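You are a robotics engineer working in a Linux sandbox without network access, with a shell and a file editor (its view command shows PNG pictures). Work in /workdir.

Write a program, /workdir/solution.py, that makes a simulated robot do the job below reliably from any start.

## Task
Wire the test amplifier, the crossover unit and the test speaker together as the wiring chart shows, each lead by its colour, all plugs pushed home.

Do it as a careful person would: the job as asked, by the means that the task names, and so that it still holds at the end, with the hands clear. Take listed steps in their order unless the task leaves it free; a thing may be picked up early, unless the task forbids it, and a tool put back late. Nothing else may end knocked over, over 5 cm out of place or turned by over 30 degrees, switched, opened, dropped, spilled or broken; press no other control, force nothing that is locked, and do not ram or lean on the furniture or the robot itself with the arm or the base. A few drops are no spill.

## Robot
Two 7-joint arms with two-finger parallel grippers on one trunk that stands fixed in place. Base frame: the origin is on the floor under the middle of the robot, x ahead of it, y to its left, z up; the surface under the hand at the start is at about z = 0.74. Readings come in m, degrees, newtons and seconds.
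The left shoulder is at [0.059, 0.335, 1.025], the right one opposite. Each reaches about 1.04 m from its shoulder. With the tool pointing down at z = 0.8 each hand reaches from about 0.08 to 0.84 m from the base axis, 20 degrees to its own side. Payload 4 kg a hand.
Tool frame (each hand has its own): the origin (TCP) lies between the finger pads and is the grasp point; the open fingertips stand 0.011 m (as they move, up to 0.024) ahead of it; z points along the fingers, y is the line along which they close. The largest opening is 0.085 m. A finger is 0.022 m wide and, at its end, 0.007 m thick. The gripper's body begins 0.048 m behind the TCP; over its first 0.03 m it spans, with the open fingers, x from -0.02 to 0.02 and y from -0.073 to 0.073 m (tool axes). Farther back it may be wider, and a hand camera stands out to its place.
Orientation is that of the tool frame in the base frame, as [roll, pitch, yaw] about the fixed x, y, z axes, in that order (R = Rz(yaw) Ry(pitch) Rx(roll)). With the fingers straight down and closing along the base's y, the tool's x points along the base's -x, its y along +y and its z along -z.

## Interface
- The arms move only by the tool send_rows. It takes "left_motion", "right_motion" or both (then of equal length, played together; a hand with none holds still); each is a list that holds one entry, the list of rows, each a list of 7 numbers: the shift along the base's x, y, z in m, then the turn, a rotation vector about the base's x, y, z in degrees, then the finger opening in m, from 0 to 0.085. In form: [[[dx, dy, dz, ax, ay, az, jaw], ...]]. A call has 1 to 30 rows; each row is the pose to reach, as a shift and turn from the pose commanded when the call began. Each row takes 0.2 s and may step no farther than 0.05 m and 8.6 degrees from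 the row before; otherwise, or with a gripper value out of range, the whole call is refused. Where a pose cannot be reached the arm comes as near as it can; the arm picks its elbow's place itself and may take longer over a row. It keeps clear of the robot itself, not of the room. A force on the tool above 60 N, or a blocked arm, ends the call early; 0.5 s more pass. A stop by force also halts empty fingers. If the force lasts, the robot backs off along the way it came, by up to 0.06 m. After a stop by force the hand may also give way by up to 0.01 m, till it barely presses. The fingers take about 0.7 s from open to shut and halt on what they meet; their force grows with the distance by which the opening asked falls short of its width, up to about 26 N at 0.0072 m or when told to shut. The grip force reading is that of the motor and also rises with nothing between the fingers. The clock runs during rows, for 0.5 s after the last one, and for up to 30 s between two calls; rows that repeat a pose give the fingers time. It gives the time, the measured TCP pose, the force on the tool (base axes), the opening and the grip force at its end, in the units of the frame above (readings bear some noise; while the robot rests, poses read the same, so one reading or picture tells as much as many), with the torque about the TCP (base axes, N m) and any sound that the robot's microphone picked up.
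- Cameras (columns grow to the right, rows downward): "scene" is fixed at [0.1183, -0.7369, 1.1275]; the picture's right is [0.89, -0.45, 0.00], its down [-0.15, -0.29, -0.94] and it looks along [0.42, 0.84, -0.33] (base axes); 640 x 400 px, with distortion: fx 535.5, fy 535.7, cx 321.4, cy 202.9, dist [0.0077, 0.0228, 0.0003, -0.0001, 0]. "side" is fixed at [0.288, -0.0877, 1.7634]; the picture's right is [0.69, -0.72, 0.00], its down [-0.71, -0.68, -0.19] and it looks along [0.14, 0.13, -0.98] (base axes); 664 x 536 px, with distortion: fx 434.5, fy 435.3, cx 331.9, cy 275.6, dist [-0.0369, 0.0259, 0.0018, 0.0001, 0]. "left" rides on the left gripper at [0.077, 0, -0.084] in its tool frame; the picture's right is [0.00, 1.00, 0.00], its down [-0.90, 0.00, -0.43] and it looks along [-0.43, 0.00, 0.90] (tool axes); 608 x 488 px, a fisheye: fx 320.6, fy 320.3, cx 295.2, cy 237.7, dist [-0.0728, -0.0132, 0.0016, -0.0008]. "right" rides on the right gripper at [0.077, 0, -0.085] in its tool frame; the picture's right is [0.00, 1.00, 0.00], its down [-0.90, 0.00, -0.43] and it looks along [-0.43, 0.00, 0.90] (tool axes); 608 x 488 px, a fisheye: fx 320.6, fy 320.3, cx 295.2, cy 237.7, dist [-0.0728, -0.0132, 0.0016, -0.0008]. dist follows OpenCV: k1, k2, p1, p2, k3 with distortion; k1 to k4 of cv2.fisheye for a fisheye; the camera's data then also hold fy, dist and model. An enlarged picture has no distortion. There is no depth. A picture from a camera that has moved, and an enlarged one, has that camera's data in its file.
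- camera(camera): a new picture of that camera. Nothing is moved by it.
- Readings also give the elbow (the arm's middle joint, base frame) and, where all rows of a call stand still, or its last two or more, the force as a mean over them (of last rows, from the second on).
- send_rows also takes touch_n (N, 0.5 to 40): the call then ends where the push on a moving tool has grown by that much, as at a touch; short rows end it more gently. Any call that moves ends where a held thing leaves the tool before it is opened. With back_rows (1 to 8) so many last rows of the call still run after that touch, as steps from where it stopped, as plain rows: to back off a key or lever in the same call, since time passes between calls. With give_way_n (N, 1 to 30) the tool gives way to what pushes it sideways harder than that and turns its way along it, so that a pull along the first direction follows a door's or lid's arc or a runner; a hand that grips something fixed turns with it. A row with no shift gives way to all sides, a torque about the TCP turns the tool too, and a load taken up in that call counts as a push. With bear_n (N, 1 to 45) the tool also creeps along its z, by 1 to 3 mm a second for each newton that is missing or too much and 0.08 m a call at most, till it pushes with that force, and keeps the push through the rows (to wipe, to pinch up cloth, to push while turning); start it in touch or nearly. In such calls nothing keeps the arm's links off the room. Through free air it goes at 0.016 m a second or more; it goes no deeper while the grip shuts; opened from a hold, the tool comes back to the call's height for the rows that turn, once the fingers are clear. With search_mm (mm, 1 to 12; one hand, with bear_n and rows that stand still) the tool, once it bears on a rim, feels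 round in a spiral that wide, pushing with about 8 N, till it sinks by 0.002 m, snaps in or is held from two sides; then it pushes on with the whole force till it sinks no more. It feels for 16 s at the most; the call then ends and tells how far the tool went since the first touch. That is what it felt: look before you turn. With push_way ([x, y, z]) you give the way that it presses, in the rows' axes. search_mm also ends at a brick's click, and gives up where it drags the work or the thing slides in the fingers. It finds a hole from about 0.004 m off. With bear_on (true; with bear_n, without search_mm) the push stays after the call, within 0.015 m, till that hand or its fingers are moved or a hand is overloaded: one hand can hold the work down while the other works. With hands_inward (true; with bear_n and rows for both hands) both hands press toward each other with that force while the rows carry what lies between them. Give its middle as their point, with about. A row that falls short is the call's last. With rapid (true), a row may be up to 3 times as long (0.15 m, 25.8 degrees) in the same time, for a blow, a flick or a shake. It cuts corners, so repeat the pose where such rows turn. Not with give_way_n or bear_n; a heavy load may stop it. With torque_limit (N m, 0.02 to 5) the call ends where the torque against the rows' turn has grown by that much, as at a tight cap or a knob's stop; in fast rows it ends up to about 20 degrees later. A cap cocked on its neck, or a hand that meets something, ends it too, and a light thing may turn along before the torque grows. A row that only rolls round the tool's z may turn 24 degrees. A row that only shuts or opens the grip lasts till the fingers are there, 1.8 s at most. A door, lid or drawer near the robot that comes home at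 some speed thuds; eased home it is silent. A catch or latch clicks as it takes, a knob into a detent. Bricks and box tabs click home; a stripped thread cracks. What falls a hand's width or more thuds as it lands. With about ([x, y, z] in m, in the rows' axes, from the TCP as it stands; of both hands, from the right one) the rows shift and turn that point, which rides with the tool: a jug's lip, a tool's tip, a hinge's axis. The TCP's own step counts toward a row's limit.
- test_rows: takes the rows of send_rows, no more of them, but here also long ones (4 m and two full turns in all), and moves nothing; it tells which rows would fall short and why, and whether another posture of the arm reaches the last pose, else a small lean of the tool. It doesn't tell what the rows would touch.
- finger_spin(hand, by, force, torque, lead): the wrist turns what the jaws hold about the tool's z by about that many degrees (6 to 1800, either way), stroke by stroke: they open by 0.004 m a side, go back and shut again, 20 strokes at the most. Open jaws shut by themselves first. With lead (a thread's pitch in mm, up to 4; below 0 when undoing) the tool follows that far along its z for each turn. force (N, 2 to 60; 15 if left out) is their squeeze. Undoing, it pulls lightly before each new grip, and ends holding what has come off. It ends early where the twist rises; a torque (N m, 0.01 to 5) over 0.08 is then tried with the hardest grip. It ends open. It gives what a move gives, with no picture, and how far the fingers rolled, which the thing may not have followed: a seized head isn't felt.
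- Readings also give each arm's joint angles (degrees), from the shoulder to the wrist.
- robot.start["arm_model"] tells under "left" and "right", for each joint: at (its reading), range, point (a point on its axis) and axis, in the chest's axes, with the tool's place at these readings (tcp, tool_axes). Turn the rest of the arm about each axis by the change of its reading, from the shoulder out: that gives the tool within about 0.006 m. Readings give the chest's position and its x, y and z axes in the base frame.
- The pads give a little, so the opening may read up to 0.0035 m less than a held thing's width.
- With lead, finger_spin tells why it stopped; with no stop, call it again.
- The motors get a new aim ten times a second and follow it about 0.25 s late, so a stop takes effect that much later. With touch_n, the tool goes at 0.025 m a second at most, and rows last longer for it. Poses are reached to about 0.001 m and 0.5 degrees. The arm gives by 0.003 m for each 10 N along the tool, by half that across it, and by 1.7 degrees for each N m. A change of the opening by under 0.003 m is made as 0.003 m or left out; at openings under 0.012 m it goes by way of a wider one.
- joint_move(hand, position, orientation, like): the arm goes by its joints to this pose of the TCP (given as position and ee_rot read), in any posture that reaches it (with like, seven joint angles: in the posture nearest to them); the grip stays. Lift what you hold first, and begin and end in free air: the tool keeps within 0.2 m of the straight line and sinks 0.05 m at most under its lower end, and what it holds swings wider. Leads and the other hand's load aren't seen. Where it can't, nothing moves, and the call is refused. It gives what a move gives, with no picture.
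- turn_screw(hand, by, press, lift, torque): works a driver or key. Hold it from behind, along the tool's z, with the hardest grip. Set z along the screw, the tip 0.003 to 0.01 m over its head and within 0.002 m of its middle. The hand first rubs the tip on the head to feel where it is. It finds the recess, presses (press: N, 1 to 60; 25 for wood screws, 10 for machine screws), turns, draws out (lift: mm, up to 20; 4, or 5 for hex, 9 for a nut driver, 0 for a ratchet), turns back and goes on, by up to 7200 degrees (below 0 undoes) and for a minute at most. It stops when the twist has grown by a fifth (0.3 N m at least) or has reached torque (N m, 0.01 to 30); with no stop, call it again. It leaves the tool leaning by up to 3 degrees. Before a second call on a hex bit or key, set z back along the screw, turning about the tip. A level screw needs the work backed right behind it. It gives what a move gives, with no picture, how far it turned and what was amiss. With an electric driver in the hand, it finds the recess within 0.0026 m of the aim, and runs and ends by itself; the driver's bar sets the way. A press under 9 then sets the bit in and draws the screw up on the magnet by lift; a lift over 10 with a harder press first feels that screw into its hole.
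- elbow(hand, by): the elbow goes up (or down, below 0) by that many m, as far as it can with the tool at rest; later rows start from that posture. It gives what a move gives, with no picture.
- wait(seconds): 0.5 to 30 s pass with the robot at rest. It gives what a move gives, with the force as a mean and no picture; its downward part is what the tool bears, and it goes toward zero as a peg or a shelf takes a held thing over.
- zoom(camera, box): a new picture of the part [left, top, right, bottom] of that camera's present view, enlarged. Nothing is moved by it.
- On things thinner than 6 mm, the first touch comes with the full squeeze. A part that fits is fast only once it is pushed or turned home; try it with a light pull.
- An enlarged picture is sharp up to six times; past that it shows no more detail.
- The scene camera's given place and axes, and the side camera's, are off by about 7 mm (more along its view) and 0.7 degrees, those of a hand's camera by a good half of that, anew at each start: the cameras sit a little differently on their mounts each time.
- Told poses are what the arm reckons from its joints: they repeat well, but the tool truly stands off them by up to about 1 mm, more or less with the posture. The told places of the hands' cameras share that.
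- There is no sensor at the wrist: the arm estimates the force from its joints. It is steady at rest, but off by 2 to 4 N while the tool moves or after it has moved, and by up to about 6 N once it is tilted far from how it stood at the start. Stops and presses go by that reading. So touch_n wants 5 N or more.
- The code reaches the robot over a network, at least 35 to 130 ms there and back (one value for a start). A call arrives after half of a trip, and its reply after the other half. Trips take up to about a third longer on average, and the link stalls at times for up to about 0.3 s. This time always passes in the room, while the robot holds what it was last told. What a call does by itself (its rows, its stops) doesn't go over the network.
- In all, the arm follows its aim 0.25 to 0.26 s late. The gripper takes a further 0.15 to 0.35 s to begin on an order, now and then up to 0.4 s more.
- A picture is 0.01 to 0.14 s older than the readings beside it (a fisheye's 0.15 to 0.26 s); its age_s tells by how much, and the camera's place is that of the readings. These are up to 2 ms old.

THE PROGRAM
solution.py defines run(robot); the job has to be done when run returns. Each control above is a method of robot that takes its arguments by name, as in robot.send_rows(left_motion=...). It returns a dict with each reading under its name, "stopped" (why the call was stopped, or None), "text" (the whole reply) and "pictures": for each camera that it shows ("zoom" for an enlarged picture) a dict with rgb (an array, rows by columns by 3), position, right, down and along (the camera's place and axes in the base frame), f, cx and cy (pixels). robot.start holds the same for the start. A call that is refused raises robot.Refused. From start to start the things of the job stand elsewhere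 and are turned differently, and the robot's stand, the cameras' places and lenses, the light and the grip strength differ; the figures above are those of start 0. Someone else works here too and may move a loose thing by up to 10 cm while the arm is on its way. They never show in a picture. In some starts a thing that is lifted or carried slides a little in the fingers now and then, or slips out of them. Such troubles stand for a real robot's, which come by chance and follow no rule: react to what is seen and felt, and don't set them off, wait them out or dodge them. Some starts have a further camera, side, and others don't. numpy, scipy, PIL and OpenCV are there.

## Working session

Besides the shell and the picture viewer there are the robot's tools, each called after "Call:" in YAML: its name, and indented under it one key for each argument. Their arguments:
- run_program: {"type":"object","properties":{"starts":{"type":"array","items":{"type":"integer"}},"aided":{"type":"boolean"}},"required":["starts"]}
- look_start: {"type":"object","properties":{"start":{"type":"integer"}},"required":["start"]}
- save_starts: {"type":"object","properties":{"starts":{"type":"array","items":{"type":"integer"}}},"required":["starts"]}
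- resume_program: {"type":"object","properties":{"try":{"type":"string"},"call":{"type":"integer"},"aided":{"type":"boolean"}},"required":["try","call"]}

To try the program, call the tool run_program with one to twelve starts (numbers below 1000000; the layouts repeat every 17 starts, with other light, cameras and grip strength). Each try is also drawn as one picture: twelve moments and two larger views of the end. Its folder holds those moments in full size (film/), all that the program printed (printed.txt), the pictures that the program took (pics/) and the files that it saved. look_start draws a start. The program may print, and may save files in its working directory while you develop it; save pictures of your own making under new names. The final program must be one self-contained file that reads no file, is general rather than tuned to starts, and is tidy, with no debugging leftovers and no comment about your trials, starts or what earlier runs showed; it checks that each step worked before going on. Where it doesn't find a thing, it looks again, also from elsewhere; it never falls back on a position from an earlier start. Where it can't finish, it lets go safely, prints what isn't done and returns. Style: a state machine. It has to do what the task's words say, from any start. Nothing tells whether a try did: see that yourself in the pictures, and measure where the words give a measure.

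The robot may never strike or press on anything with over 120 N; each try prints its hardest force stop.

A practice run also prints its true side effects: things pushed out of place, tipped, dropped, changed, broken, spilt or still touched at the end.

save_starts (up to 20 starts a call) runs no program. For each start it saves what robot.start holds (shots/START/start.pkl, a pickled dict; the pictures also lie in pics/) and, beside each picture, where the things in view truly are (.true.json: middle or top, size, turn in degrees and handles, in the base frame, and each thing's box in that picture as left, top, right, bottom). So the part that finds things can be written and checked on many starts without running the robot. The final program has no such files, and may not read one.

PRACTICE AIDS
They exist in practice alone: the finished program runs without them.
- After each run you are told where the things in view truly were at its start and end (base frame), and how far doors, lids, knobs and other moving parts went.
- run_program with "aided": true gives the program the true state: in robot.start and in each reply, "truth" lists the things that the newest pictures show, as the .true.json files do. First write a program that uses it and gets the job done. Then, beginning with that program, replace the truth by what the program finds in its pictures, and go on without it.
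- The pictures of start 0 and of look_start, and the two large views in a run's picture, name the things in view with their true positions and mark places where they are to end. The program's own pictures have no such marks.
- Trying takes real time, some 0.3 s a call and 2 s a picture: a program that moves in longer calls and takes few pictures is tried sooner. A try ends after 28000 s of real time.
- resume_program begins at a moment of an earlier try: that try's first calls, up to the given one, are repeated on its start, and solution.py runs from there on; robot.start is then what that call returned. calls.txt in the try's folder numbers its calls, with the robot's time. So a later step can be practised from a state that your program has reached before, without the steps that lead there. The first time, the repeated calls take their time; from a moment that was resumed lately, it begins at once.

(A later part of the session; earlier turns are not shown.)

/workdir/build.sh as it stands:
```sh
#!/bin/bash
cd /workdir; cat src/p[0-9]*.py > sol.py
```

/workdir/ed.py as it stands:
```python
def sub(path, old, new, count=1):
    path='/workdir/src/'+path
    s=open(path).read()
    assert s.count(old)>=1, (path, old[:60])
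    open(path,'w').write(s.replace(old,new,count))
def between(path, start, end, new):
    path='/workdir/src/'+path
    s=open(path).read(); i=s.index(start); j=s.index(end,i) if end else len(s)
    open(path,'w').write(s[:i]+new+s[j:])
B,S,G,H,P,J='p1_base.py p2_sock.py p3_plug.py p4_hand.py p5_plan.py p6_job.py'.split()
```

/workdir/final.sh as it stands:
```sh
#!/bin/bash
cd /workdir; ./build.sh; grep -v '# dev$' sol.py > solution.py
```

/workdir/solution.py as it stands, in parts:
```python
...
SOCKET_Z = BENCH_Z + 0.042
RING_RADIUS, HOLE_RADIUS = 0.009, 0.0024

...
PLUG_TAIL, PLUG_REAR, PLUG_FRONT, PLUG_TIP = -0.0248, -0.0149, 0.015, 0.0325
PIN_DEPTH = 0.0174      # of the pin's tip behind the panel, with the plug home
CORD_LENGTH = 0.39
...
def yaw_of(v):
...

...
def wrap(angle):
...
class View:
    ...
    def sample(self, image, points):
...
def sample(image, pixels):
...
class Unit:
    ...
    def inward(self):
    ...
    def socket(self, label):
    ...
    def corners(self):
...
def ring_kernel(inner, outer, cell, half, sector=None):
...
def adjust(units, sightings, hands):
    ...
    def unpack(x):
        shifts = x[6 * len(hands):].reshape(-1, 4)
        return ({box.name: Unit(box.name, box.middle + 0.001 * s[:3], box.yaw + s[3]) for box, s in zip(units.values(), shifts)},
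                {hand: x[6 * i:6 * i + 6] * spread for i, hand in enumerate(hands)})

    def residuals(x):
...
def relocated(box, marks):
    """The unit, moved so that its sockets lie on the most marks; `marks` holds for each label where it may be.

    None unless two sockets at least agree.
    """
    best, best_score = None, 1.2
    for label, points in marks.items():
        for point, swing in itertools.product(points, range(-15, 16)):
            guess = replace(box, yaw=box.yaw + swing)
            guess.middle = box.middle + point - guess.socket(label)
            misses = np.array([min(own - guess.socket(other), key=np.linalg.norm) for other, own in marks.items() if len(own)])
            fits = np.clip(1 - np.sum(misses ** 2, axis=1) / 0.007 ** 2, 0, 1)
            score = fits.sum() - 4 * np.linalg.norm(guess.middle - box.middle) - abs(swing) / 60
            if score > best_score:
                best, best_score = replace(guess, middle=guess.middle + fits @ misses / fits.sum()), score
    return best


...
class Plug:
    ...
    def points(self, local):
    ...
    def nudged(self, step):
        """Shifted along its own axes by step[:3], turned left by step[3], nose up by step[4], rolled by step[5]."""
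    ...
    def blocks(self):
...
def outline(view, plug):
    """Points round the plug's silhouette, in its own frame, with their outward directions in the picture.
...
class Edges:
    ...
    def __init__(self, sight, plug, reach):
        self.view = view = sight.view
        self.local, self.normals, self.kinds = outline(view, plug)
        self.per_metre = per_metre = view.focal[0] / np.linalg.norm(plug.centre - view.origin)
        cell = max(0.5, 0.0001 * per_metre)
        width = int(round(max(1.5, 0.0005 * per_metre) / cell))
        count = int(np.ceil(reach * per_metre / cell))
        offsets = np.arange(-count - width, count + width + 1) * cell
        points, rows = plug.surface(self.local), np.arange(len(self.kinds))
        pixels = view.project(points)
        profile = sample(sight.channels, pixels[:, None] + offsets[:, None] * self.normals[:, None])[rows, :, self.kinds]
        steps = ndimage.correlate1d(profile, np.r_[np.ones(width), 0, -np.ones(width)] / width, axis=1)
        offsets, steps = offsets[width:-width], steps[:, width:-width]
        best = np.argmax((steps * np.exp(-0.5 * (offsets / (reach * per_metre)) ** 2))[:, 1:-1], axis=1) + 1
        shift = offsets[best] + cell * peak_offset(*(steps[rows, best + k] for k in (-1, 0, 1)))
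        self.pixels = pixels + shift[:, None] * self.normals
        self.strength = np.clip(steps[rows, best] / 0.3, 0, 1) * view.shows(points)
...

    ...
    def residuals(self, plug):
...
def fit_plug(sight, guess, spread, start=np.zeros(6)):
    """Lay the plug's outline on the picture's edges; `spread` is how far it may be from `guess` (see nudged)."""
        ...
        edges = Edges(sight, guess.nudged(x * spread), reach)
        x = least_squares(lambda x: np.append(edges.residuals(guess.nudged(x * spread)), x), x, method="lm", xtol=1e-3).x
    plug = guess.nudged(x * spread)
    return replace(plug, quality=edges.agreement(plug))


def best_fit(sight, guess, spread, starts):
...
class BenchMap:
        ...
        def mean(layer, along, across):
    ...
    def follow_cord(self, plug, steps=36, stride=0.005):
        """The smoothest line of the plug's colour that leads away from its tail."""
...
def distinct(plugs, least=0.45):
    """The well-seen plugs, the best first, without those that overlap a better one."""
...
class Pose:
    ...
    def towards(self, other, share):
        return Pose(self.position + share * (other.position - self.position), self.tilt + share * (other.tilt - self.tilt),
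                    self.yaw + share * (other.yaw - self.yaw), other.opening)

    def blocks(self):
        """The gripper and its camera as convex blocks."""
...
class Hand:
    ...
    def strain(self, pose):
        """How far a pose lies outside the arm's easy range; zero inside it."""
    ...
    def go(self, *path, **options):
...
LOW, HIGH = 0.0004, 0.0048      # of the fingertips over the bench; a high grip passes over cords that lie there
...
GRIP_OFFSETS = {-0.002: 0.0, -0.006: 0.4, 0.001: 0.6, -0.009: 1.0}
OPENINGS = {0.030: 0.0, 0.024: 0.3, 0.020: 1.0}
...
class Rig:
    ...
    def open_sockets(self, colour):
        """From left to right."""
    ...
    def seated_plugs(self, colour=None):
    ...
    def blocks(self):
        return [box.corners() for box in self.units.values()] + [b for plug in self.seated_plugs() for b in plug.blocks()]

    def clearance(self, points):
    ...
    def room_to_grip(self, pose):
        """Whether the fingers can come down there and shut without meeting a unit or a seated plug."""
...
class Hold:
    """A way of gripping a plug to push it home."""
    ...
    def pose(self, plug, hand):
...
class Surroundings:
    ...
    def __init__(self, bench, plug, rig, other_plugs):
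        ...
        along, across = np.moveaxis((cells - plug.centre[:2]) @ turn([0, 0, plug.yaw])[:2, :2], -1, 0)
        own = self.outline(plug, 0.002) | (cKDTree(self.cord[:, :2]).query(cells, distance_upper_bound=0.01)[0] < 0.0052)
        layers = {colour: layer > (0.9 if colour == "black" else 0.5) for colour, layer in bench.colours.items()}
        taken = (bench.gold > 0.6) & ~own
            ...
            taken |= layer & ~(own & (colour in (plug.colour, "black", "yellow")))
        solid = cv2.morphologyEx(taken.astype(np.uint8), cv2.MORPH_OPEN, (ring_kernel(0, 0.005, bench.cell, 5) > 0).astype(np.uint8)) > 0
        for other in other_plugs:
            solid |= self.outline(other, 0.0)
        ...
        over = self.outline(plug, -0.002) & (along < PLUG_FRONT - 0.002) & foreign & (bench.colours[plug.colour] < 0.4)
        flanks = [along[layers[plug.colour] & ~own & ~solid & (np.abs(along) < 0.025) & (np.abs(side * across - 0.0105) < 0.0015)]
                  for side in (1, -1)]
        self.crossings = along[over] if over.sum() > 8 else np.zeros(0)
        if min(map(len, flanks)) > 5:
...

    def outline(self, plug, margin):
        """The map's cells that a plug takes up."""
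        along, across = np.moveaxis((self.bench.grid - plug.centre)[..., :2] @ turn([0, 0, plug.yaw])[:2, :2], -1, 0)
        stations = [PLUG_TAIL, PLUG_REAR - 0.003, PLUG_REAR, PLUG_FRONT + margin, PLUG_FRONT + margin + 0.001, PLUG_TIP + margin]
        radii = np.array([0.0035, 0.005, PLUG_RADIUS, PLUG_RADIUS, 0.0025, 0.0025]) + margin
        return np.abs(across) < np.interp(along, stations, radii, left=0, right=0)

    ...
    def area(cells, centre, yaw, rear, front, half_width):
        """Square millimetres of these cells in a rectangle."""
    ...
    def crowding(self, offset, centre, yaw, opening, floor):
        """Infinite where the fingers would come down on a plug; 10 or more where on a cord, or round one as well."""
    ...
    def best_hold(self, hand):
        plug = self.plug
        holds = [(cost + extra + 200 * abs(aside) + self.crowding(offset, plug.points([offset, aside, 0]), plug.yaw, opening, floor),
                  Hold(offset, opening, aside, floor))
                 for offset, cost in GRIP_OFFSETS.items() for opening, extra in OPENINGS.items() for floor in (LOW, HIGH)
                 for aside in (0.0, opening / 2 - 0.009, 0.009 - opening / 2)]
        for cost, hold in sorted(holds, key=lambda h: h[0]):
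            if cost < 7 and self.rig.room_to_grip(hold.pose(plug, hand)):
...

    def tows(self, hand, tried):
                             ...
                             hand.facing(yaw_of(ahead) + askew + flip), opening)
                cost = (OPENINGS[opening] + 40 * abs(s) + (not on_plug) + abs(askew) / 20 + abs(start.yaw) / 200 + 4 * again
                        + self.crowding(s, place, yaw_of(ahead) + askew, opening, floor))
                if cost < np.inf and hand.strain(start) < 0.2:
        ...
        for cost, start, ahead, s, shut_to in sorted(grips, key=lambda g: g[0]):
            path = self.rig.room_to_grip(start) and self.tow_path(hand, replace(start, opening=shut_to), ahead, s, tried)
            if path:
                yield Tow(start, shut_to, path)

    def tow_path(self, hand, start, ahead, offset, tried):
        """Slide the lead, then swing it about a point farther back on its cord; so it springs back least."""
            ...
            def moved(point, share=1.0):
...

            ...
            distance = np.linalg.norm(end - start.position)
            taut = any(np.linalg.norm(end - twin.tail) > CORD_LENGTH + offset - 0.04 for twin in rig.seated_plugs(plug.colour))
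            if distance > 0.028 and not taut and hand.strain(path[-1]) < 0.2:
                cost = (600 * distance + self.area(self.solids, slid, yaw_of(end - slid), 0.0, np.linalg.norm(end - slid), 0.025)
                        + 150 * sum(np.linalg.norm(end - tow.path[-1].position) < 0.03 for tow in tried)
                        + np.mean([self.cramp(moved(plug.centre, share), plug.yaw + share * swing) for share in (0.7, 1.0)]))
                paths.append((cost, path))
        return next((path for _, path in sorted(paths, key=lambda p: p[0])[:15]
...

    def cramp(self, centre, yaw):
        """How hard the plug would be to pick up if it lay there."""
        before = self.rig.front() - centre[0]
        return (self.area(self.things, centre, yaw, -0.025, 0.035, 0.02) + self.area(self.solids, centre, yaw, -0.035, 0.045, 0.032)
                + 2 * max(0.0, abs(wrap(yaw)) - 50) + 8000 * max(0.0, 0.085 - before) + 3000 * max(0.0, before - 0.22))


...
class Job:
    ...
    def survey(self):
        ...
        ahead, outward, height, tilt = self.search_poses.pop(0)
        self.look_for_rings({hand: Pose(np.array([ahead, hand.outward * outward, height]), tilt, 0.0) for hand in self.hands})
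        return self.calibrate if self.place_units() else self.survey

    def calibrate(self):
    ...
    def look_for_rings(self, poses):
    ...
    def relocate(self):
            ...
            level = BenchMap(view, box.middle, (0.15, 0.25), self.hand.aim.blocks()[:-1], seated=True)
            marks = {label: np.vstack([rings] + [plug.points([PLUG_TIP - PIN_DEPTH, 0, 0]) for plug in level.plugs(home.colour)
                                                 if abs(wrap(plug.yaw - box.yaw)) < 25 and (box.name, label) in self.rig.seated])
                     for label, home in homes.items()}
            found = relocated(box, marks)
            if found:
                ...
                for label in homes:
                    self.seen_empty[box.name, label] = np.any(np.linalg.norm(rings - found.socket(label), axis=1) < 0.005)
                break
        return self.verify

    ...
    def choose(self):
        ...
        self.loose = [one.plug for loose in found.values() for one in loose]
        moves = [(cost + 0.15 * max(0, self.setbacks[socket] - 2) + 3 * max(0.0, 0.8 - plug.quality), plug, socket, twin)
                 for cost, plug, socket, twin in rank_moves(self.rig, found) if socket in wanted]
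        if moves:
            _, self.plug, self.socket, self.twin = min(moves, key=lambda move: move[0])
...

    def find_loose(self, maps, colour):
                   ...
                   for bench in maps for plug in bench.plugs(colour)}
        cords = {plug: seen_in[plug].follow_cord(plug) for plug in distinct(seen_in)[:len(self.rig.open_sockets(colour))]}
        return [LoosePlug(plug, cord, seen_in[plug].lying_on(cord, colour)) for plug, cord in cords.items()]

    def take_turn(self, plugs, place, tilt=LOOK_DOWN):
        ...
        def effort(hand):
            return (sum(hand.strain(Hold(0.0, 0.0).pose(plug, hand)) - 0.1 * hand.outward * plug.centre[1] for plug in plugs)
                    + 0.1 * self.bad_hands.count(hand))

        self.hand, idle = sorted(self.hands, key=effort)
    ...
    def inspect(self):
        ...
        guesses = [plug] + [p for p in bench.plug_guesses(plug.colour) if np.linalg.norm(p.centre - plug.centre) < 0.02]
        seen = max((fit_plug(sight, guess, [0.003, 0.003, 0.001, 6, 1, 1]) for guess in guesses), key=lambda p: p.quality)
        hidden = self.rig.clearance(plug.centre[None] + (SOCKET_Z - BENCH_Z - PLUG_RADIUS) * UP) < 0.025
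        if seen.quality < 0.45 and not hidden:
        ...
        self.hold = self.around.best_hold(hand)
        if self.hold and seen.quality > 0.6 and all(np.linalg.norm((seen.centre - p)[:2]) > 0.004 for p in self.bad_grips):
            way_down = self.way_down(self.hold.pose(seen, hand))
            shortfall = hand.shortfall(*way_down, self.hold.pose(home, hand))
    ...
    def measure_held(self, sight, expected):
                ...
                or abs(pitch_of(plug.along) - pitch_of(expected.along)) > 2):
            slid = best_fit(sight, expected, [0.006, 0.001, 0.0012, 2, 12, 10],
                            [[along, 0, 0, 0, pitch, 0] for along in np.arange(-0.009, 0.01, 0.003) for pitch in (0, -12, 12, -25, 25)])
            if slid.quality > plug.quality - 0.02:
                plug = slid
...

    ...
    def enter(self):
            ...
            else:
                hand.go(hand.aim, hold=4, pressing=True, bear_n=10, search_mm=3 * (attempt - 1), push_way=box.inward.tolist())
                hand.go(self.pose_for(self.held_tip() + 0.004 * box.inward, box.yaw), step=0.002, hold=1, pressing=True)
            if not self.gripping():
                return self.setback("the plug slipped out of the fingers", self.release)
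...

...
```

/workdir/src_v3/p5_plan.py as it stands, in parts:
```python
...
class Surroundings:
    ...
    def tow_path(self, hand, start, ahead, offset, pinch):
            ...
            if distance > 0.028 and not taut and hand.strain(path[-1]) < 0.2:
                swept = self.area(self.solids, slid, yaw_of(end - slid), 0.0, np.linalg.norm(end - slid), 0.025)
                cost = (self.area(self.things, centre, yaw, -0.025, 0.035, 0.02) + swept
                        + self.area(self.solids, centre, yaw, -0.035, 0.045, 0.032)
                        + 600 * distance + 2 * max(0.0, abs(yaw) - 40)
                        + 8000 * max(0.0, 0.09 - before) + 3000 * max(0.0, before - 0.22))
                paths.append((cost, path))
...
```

```bash
cd /workdir && python3 - <<'EOF'
from ed import *
sub(B, 'RING_RADIUS, HOLE_RADIUS = 0.009, 0.0024', 'HOLE_RADIUS = 0.0024')
sub(S, '''        return ({box.name: Unit(box.name, box.middle + 0.001 * s[:3], box.yaw + s[3]) for box, s in zip(units.values(), shifts)},
                {hand: x[6 * i:6 * i + 6] * spread for i, hand in enumerate(hands)})
''', '''        moved = {box.name: Unit(box.name, box.middle + 0.001 * shift[:3], box.yaw + shift[3])
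                 for box, shift in zip(units.values(), shifts)}
        return moved, {hand: x[6 * i:6 * i + 6] * spread for i, hand in enumerate(hands)}
''')
sub(S, '''            misses = np.array([min(own - guess.socket(other), key=np.linalg.norm) for other, own in marks.items() if len(own)])
''', '''            misses = np.array([min(own - guess.socket(other), key=np.linalg.norm)
                               for other, own in marks.items() if len(own)])
''')
sub(G, '''        profile = sample(sight.channels, pixels[:, None] + offsets[:, None] * self.normals[:, None])[rows, :, self.kinds]
''', '''        across = pixels[:, None] + offsets[:, None] * self.normals[:, None]
        profile = sample(sight.channels, across)[rows, :, self.kinds]
''')
sub(G, '''        x = least_squares(lambda x: np.append(edges.residuals(guess.nudged(x * spread)), x), x, method="lm", xtol=1e-3).x
''', '''        x = least_squares(lambda x: np.append(edges.residuals(guess.nudged(x * spread)), x), x,
                          method="lm", xtol=1e-3).x
''')
sub(H, '''        return Pose(self.position + share * (other.position - self.position), self.tilt + share * (other.tilt - self.tilt),
                    self.yaw + share * (other.yaw - self.yaw), other.opening)
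''', '''        return Pose(self.position + share * (other.position - self.position),
                    self.tilt + share * (other.tilt - self.tilt),
                    self.yaw + share * (other.yaw - self.yaw), other.opening)
''')
sub(P, '''        return [box.corners() for box in self.units.values()] + [b for plug in self.seated_plugs() for b in plug.blocks()]
''', '''        return ([box.corners() for box in self.units.values()]
                + [corners for plug in self.seated_plugs() for corners in plug.blocks()])
''')
sub(P, '''        own = self.outline(plug, 0.002) | (cKDTree(self.cord[:, :2]).query(cells, distance_upper_bound=0.01)[0] < 0.0052)
''', '''        off_cord = cKDTree(self.cord[:, :2]).query(cells, distance_upper_bound=0.01)[0]
        own = self.outline(plug, 0.002) | (off_cord < 0.0052)
''')
sub(P, '''        solid = cv2.morphologyEx(taken.astype(np.uint8), cv2.MORPH_OPEN, (ring_kernel(0, 0.005, bench.cell, 5) > 0).astype(np.uint8)) > 0
''', '''        wider_than_cord = (ring_kernel(0, 0.005, bench.cell, 5) > 0).astype(np.uint8)
        solid = cv2.morphologyEx(taken.astype(np.uint8), cv2.MORPH_OPEN, wider_than_cord) > 0
''')
sub(P, '''        flanks = [along[layers[plug.colour] & ~own & ~solid & (np.abs(along) < 0.025) & (np.abs(side * across - 0.0105) < 0.0015)]
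                  for side in (1, -1)]
''', '''        beside = layers[plug.colour] & ~own & ~solid & (np.abs(along) < 0.025)
        flanks = [along[beside & (np.abs(side * across - 0.0105) < 0.0015)] for side in (1, -1)]
''')
sub(P, '''        stations = [PLUG_TAIL, PLUG_REAR - 0.003, PLUG_REAR, PLUG_FRONT + margin, PLUG_FRONT + margin + 0.001, PLUG_TIP + margin]
''', '''        front = PLUG_FRONT + margin
        stations = [PLUG_TAIL, PLUG_REAR - 0.003, PLUG_REAR, front, front + 0.001, PLUG_TIP + margin]
''')
between(P, '''        holds = [(cost + extra + 200''', '''        for cost, hold in sorted(holds''', '''        holds = []
        for offset, opening, floor in itertools.product(GRIP_OFFSETS, OPENINGS, (LOW, HIGH)):
            for aside in (0.0, opening / 2 - 0.009, 0.009 - opening / 2):
                cost = (GRIP_OFFSETS[offset] + OPENINGS[opening] + 200 * abs(aside)
                        + self.crowding(offset, plug.points([offset, aside, 0]), plug.yaw, opening, floor))
                holds.append((cost, Hold(offset, opening, aside, floor)))
''')
sub(P, '''        plug = self.plug
        holds = []
''', '''        plug, holds = self.plug, []
''')
sub(P, '''                cost = (OPENINGS[opening] + 40 * abs(s) + (not on_plug) + abs(askew) / 20 + abs(start.yaw) / 200 + 4 * again
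                        + self.crowding(''', '''                cost = (OPENINGS[opening] + 40 * abs(s) + (not on_plug) + abs(askew) / 20 + abs(start.yaw) / 200
                        + 4 * again + self.crowding(''')
sub(P, '''            path = self.rig.room_to_grip(start) and self.tow_path(hand, replace(start, opening=shut_to), ahead, s, tried)
''', '''            holding = replace(start, opening=shut_to)
            path = self.rig.room_to_grip(start) and self.tow_path(hand, holding, ahead, s, tried)
''')
sub(P, '''            taut = any(np.linalg.norm(end - twin.tail) > CORD_LENGTH + offset - 0.04 for twin in rig.seated_plugs(plug.colour))
''', '''            taut = any(np.linalg.norm(end - twin.tail) > CORD_LENGTH + offset - 0.04
                       for twin in rig.seated_plugs(plug.colour))
''')
between(P, '''                cost = (600 * distance''', '''                paths.append(''', '''                swept = self.area(self.solids, slid, yaw_of(end - slid), 0.0, np.linalg.norm(end - slid), 0.025)
                again = sum(np.linalg.norm(end - tow.path[-1].position) < 0.03 for tow in tried)
                cramps = [self.cramp(moved(plug.centre, share), plug.yaw + share * swing) for share in (0.7, 1.0)]
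                cost = 600 * distance + swept + 150 * again + np.mean(cramps)
''')
sub(P, '''        return (self.area(self.things, centre, yaw, -0.025, 0.035, 0.02) + self.area(self.solids, centre, yaw, -0.035, 0.045, 0.032)
''', '''        return (self.area(self.things, centre, yaw, -0.025, 0.035, 0.02)
                + self.area(self.solids, centre, yaw, -0.035, 0.045, 0.032)
''')
sub(J, '''        self.look_for_rings({hand: Pose(np.array([ahead, hand.outward * outward, height]), tilt, 0.0) for hand in self.hands})
''', '''        self.look_for_rings({hand: Pose(np.array([ahead, hand.outward * outward, height]), tilt, 0.0)
                             for hand in self.hands})
''')
between(J, '''            marks = {label: np.vstack([rings]''', '''            found = relocated(''', '''            marks = {}
            for label, home in homes.items():
                plugs = level.plugs(home.colour) if (box.name, label) in self.rig.seated else []
                marks[label] = np.vstack([rings] + [plug.points([PLUG_TIP - PIN_DEPTH, 0, 0])
                                                    for plug in plugs if abs(wrap(plug.yaw - box.yaw)) < 25])
''')
sub(J, '''                    self.seen_empty[box.name, label] = np.any(np.linalg.norm(rings - found.socket(label), axis=1) < 0.005)
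''', '''                    gaps = np.linalg.norm(rings - found.socket(label), axis=1)
                    self.seen_empty[box.name, label] = np.any(gaps < 0.005)
''')
sub(J, '''        moves = [(cost + 0.15 * max(0, self.setbacks[socket] - 2) + 3 * max(0.0, 0.8 - plug.quality), plug, socket, twin)
''', '''        moves = [(cost + 0.15 * max(0, self.setbacks[socket] - 2) + 3 * max(0.0, 0.8 - plug.quality),
                  plug, socket, twin)
''')
sub(J, '''        cords = {plug: seen_in[plug].follow_cord(plug) for plug in distinct(seen_in)[:len(self.rig.open_sockets(colour))]}
''', '''        plugs = distinct(seen_in)[:len(self.rig.open_sockets(colour))]
        cords = {plug: seen_in[plug].follow_cord(plug) for plug in plugs}
''')
sub(J, '''            return (sum(hand.strain(Hold(0.0, 0.0).pose(plug, hand)) - 0.1 * hand.outward * plug.centre[1] for plug in plugs)
                    + 0.1 * self.bad_hands.count(hand))
''', '''            return 0.1 * self.bad_hands.count(hand) + sum(
                hand.strain(Hold(0.0, 0.0).pose(plug, hand)) - 0.1 * hand.outward * plug.centre[1] for plug in plugs)
''')
sub(J, '''        seen = max((fit_plug(sight, guess, [0.003, 0.003, 0.001, 6, 1, 1]) for guess in guesses), key=lambda p: p.quality)
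''', '''        fits = [fit_plug(sight, guess, [0.003, 0.003, 0.001, 6, 1, 1]) for guess in guesses]
        seen = max(fits, key=lambda fit: fit.quality)
''')
sub(J, '''        if self.hold and seen.quality > 0.6 and all(np.linalg.norm((seen.centre - p)[:2]) > 0.004 for p in self.bad_grips):
''', '''        untried = all(np.linalg.norm((seen.centre - place)[:2]) > 0.004 for place in self.bad_grips)
        if self.hold and seen.quality > 0.6 and untried:
''')
sub(J, '''            slid = best_fit(sight, expected, [0.006, 0.001, 0.0012, 2, 12, 10],
                            [[along, 0, 0, 0, pitch, 0] for along in np.arange(-0.009, 0.01, 0.003) for pitch in (0, -12, 12, -25, 25)])
''', '''            starts = [[along, 0, 0, 0, pitch, 0]
                      for along in np.arange(-0.009, 0.01, 0.003) for pitch in (0, -12, 12, -25, 25)]
            slid = best_fit(sight, expected, [0.006, 0.001, 0.0012, 2, 12, 10], starts)
''')
sub(J, '''                hand.go(hand.aim, hold=4, pressing=True, bear_n=10, search_mm=3 * (attempt - 1), push_way=box.inward.tolist())
''', '''                hand.go(hand.aim, hold=4, pressing=True,
                        bear_n=10, search_mm=3 * (attempt - 1), push_way=box.inward.tolist())
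''')
EOF
./final.sh && python3 lint.py && awk 'length>120{print FNR": "length": "$0}' solution.py; diff -r src_v6 src | grep -v '# dev' | head -220
```

```text
undefined {'refusal'}
unused globals/imports ['_']
unused defs ['__init__']
unused attrs []
1687 lines
[]
triple blank False
diff -r src_v6/p1_base.py src/p1_base.py
38c38
< RING_RADIUS, HOLE_RADIUS = 0.009, 0.0024
---
> HOLE_RADIUS = 0.0024
diff -r src_v6/p2_sock.py src/p2_sock.py
146,147c146,148
<         return ({box.name: Unit(box.name, box.middle + 0.001 * s[:3], box.yaw + s[3]) for box, s in zip(units.values(), shifts)},
<                 {hand: x[6 * i:6 * i + 6] * spread for i, hand in enumerate(hands)})
---
>         moved = {box.name: Unit(box.name, box.middle + 0.001 * shift[:3], box.yaw + shift[3])
>                  for box, shift in zip(units.values(), shifts)}
>         return moved, {hand: x[6 * i:6 * i + 6] * spread for i, hand in enumerate(hands)}
187c188,189
<             misses = np.array([min(own - guess.socket(other), key=np.linalg.norm) for other, own in marks.items() if len(own)])
---
>             misses = np.array([min(own - guess.socket(other), key=np.linalg.norm)
>                                for other, own in marks.items() if len(own)])
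diff -r src_v6/p3_plug.py src/p3_plug.py
129c129,130
<         profile = sample(sight.channels, pixels[:, None] + offsets[:, None] * self.normals[:, None])[rows, :, self.kinds]
---
>         across = pixels[:, None] + offsets[:, None] * self.normals[:, None]
>         profile = sample(sight.channels, across)[rows, :, self.kinds]
157c158,159
<         x = least_squares(lambda x: np.append(edges.residuals(guess.nudged(x * spread)), x), x, method="lm", xtol=1e-3).x
---
>         x = least_squares(lambda x: np.append(edges.residuals(guess.nudged(x * spread)), x), x,
>                           method="lm", xtol=1e-3).x
diff -r src_v6/p4_hand.py src/p4_hand.py
33c33,34
<         return Pose(self.position + share * (other.position - self.position), self.tilt + share * (other.tilt - self.tilt),
---
>         return Pose(self.position + share * (other.position - self.position),
>                     self.tilt + share * (other.tilt - self.tilt),
diff -r src_v6/p5_plan.py src/p5_plan.py
49c49,50
<         return [box.corners() for box in self.units.values()] + [b for plug in self.seated_plugs() for b in plug.blocks()]
---
>         return ([box.corners() for box in self.units.values()]
>                 + [corners for plug in self.seated_plugs() for corners in plug.blocks()])
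181c182,183
<         own = self.outline(plug, 0.002) | (cKDTree(self.cord[:, :2]).query(cells, distance_upper_bound=0.01)[0] < 0.0052)
---
>         off_cord = cKDTree(self.cord[:, :2]).query(cells, distance_upper_bound=0.01)[0]
>         own = self.outline(plug, 0.002) | (off_cord < 0.0052)
186c188,189
<         solid = cv2.morphologyEx(taken.astype(np.uint8), cv2.MORPH_OPEN, (ring_kernel(0, 0.005, bench.cell, 5) > 0).astype(np.uint8)) > 0
---
>         wider_than_cord = (ring_kernel(0, 0.005, bench.cell, 5) > 0).astype(np.uint8)
>         solid = cv2.morphologyEx(taken.astype(np.uint8), cv2.MORPH_OPEN, wider_than_cord) > 0
192,193c195,196
<         flanks = [along[layers[plug.colour] & ~own & ~solid & (np.abs(along) < 0.025) & (np.abs(side * across - 0.0105) < 0.0015)]
<                   for side in (1, -1)]
---
>         beside = layers[plug.colour] & ~own & ~solid & (np.abs(along) < 0.025)
>         flanks = [along[beside & (np.abs(side * across - 0.0105) < 0.0015)] for side in (1, -1)]
202c205,206
<         stations = [PLUG_TAIL, PLUG_REAR - 0.003, PLUG_REAR, PLUG_FRONT + margin, PLUG_FRONT + margin + 0.001, PLUG_TIP + margin]
---
>         front = PLUG_FRONT + margin
>         stations = [PLUG_TAIL, PLUG_REAR - 0.003, PLUG_REAR, front, front + 0.001, PLUG_TIP + margin]
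232,236c236,241
<         plug = self.plug
<         holds = [(cost + extra + 200 * abs(aside) + self.crowding(offset, plug.points([offset, aside, 0]), plug.yaw, opening, floor),
<                   Hold(offset, opening, aside, floor))
<                  for offset, cost in GRIP_OFFSETS.items() for opening, extra in OPENINGS.items() for floor in (LOW, HIGH)
<                  for aside in (0.0, opening / 2 - 0.009, 0.009 - opening / 2)]
---
>         plug, holds = self.plug, []
>         for offset, opening, floor in itertools.product(GRIP_OFFSETS, OPENINGS, (LOW, HIGH)):
>             for aside in (0.0, opening / 2 - 0.009, 0.009 - opening / 2):
>                 cost = (GRIP_OFFSETS[offset] + OPENINGS[opening] + 200 * abs(aside)
>                         + self.crowding(offset, plug.points([offset, aside, 0]), plug.yaw, opening, floor))
>                 holds.append((cost, Hold(offset, opening, aside, floor)))
259,260c264,265
<                 cost = (OPENINGS[opening] + 40 * abs(s) + (not on_plug) + abs(askew) / 20 + abs(start.yaw) / 200 + 4 * again
<                         + self.crowding(s, place, yaw_of(ahead) + askew, opening, floor))
---
>                 cost = (OPENINGS[opening] + 40 * abs(s) + (not on_plug) + abs(askew) / 20 + abs(start.yaw) / 200
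>                         + 4 * again + self.crowding(s, place, yaw_of(ahead) + askew, opening, floor))
264c269,270
<             path = self.rig.room_to_grip(start) and self.tow_path(hand, replace(start, opening=shut_to), ahead, s, tried)
---
>             holding = replace(start, opening=shut_to)
>             path = self.rig.room_to_grip(start) and self.tow_path(hand, holding, ahead, s, tried)
281c287,288
<             taut = any(np.linalg.norm(end - twin.tail) > CORD_LENGTH + offset - 0.04 for twin in rig.seated_plugs(plug.colour))
---
>             taut = any(np.linalg.norm(end - twin.tail) > CORD_LENGTH + offset - 0.04
>                        for twin in rig.seated_plugs(plug.colour))
283,285c290,293
<                 cost = (600 * distance + self.area(self.solids, slid, yaw_of(end - slid), 0.0, np.linalg.norm(end - slid), 0.025)
<                         + 150 * sum(np.linalg.norm(end - tow.path[-1].position) < 0.03 for tow in tried)
<                         + np.mean([self.cramp(moved(plug.centre, share), plug.yaw + share * swing) for share in (0.7, 1.0)]))
---
>                 swept = self.area(self.solids, slid, yaw_of(end - slid), 0.0, np.linalg.norm(end - slid), 0.025)
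>                 again = sum(np.linalg.norm(end - tow.path[-1].position) < 0.03 for tow in tried)
>                 cramps = [self.cramp(moved(plug.centre, share), plug.yaw + share * swing) for share in (0.7, 1.0)]
>                 cost = 600 * distance + swept + 150 * again + np.mean(cramps)
293c301,302
<         return (self.area(self.things, centre, yaw, -0.025, 0.035, 0.02) + self.area(self.solids, centre, yaw, -0.035, 0.045, 0.032)
---
>         return (self.area(self.things, centre, yaw, -0.025, 0.035, 0.02)
>                 + self.area(self.solids, centre, yaw, -0.035, 0.045, 0.032)
diff -r src_v6/p6_job.py src/p6_job.py
14a15
> MOST_REFUSALS = 8
25a27
>         self.robot = robot
38,39c40,41
<         state = self.get_ready
<         while state:
---
>         state, refusals = self.get_ready, 0
>         while state and refusals < MOST_REFUSALS:
41c43,56
<             state = state()
---
>             try:
>                 state = state()
>             except self.robot.Refused as refusal:
>                 print(f"A call was refused: {refusal}")
>                 refusals += 1
>                 state = self.put_down if self.held else self.withdraw if self.hand else self.survey
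>         self.report()
> 
>     def report(self):
>         for socket, colour in COLOUR_OF.items():
>             if socket not in self.rig.seated:
>                 print(f"Not done: the {colour} plug is not home in {' '.join(socket)}.")
>         if len(self.rig.seated) == len(COLOUR_OF):
>             print("All ten plugs are home.")
70c85,86
<         self.look_for_rings({hand: Pose(np.array([ahead, hand.outward * outward, height]), tilt, 0.0) for hand in self.hands})
---
>         self.look_for_rings({hand: Pose(np.array([ahead, hand.outward * outward, height]), tilt, 0.0)
>                              for hand in self.hands})
114,116c130,134
<             marks = {label: np.vstack([rings] + [plug.points([PLUG_TIP - PIN_DEPTH, 0, 0]) for plug in level.plugs(home.colour)
<                                                  if abs(wrap(plug.yaw - box.yaw)) < 25 and (box.name, label) in self.rig.seated])
<                      for label, home in homes.items()}
---
>             marks = {}
>             for label, home in homes.items():
>                 plugs = level.plugs(home.colour) if (box.name, label) in self.rig.seated else []
>                 marks[label] = np.vstack([rings] + [plug.points([PLUG_TIP - PIN_DEPTH, 0, 0])
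>                                                     for plug in plugs if abs(wrap(plug.yaw - box.yaw)) < 25])
122c140,141
<                     self.seen_empty[box.name, label] = np.any(np.linalg.norm(rings - found.socket(label), axis=1) < 0.005)
---
>                     gaps = np.linalg.norm(rings - found.socket(label), axis=1)
>                     self.seen_empty[box.name, label] = np.any(gaps < 0.005)
141c160,161
<         moves = [(cost + 0.15 * max(0, self.setbacks[socket] - 2) + 3 * max(0.0, 0.8 - plug.quality), plug, socket, twin)
---
>         moves = [(cost + 0.15 * max(0, self.setbacks[socket] - 2) + 3 * max(0.0, 0.8 - plug.quality),
>                   plug, socket, twin)
160c180,181
<         cords = {plug: seen_in[plug].follow_cord(plug) for plug in distinct(seen_in)[:len(self.rig.open_sockets(colour))]}
---
>         plugs = distinct(seen_in)[:len(self.rig.open_sockets(colour))]
>         cords = {plug: seen_in[plug].follow_cord(plug) for plug in plugs}
166,167c187,188
<             return (sum(hand.strain(Hold(0.0, 0.0).pose(plug, hand)) - 0.1 * hand.outward * plug.centre[1] for plug in plugs)
<                     + 0.1 * self.bad_hands.count(hand))
---
>             return 0.1 * self.bad_hands.count(hand) + sum(
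>                 hand.strain(Hold(0.0, 0.0).pose(plug, hand)) - 0.1 * hand.outward * plug.centre[1] for plug in plugs)
182c203,204
<         seen = max((fit_plug(sight, guess, [0.003, 0.003, 0.001, 6, 1, 1]) for guess in guesses), key=lambda p: p.quality)
---
>         fits = [fit_plug(sight, guess, [0.003, 0.003, 0.001, 6, 1, 1]) for guess in guesses]
>         seen = max(fits, key=lambda fit: fit.quality)
193c215,216
<         if self.hold and seen.quality > 0.6 and all(np.linalg.norm((seen.centre - p)[:2]) > 0.004 for p in self.bad_grips):
---
>         untried = all(np.linalg.norm((seen.centre - place)[:2]) > 0.004 for place in self.bad_grips)
>         if self.hold and seen.quality > 0.6 and untried:
357c380
<             return self.setback("the hand did not get to the socket", self.put_down)
---
>             return self.setback("the hand did not get to the socket", self.put_down_and_relocate)
397,398c420,422
<             slid = best_fit(sight, expected, [0.006, 0.001, 0.0012, 2, 12, 10],
<                             [[along, 0, 0, 0, pitch, 0] for along in np.arange(-0.009, 0.01, 0.003) for pitch in (0, -12, 12, -25, 25)])
---
>             starts = [[along, 0, 0, 0, pitch, 0]
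>                       for along in np.arange(-0.009, 0.01, 0.003) for pitch in (0, -12, 12, -25, 25)]
>             slid = best_fit(sight, expected, [0.006, 0.001, 0.0012, 2, 12, 10], starts)
429c453,454
<                 hand.go(hand.aim, hold=4, pressing=True, bear_n=10, search_mm=3 * (attempt - 1), push_way=box.inward.tolist())
---
>                 hand.go(hand.aim, hold=4, pressing=True,
>                         bear_n=10, search_mm=3 * (attempt - 1), push_way=box.inward.tolist())
534c559
<         """Raise both hands clear of the work and tell what is left."""
---
>         """Raise both hands clear of the work."""
536,540d560
<         for socket, colour in COLOUR_OF.items():
<             if socket not in self.rig.seated:
<                 print(f"Not done: the {colour} plug is not home in {' '.join(socket)}.")
<         if len(self.rig.seated) == len(COLOUR_OF):
<             print("All ten plugs are home.")
```

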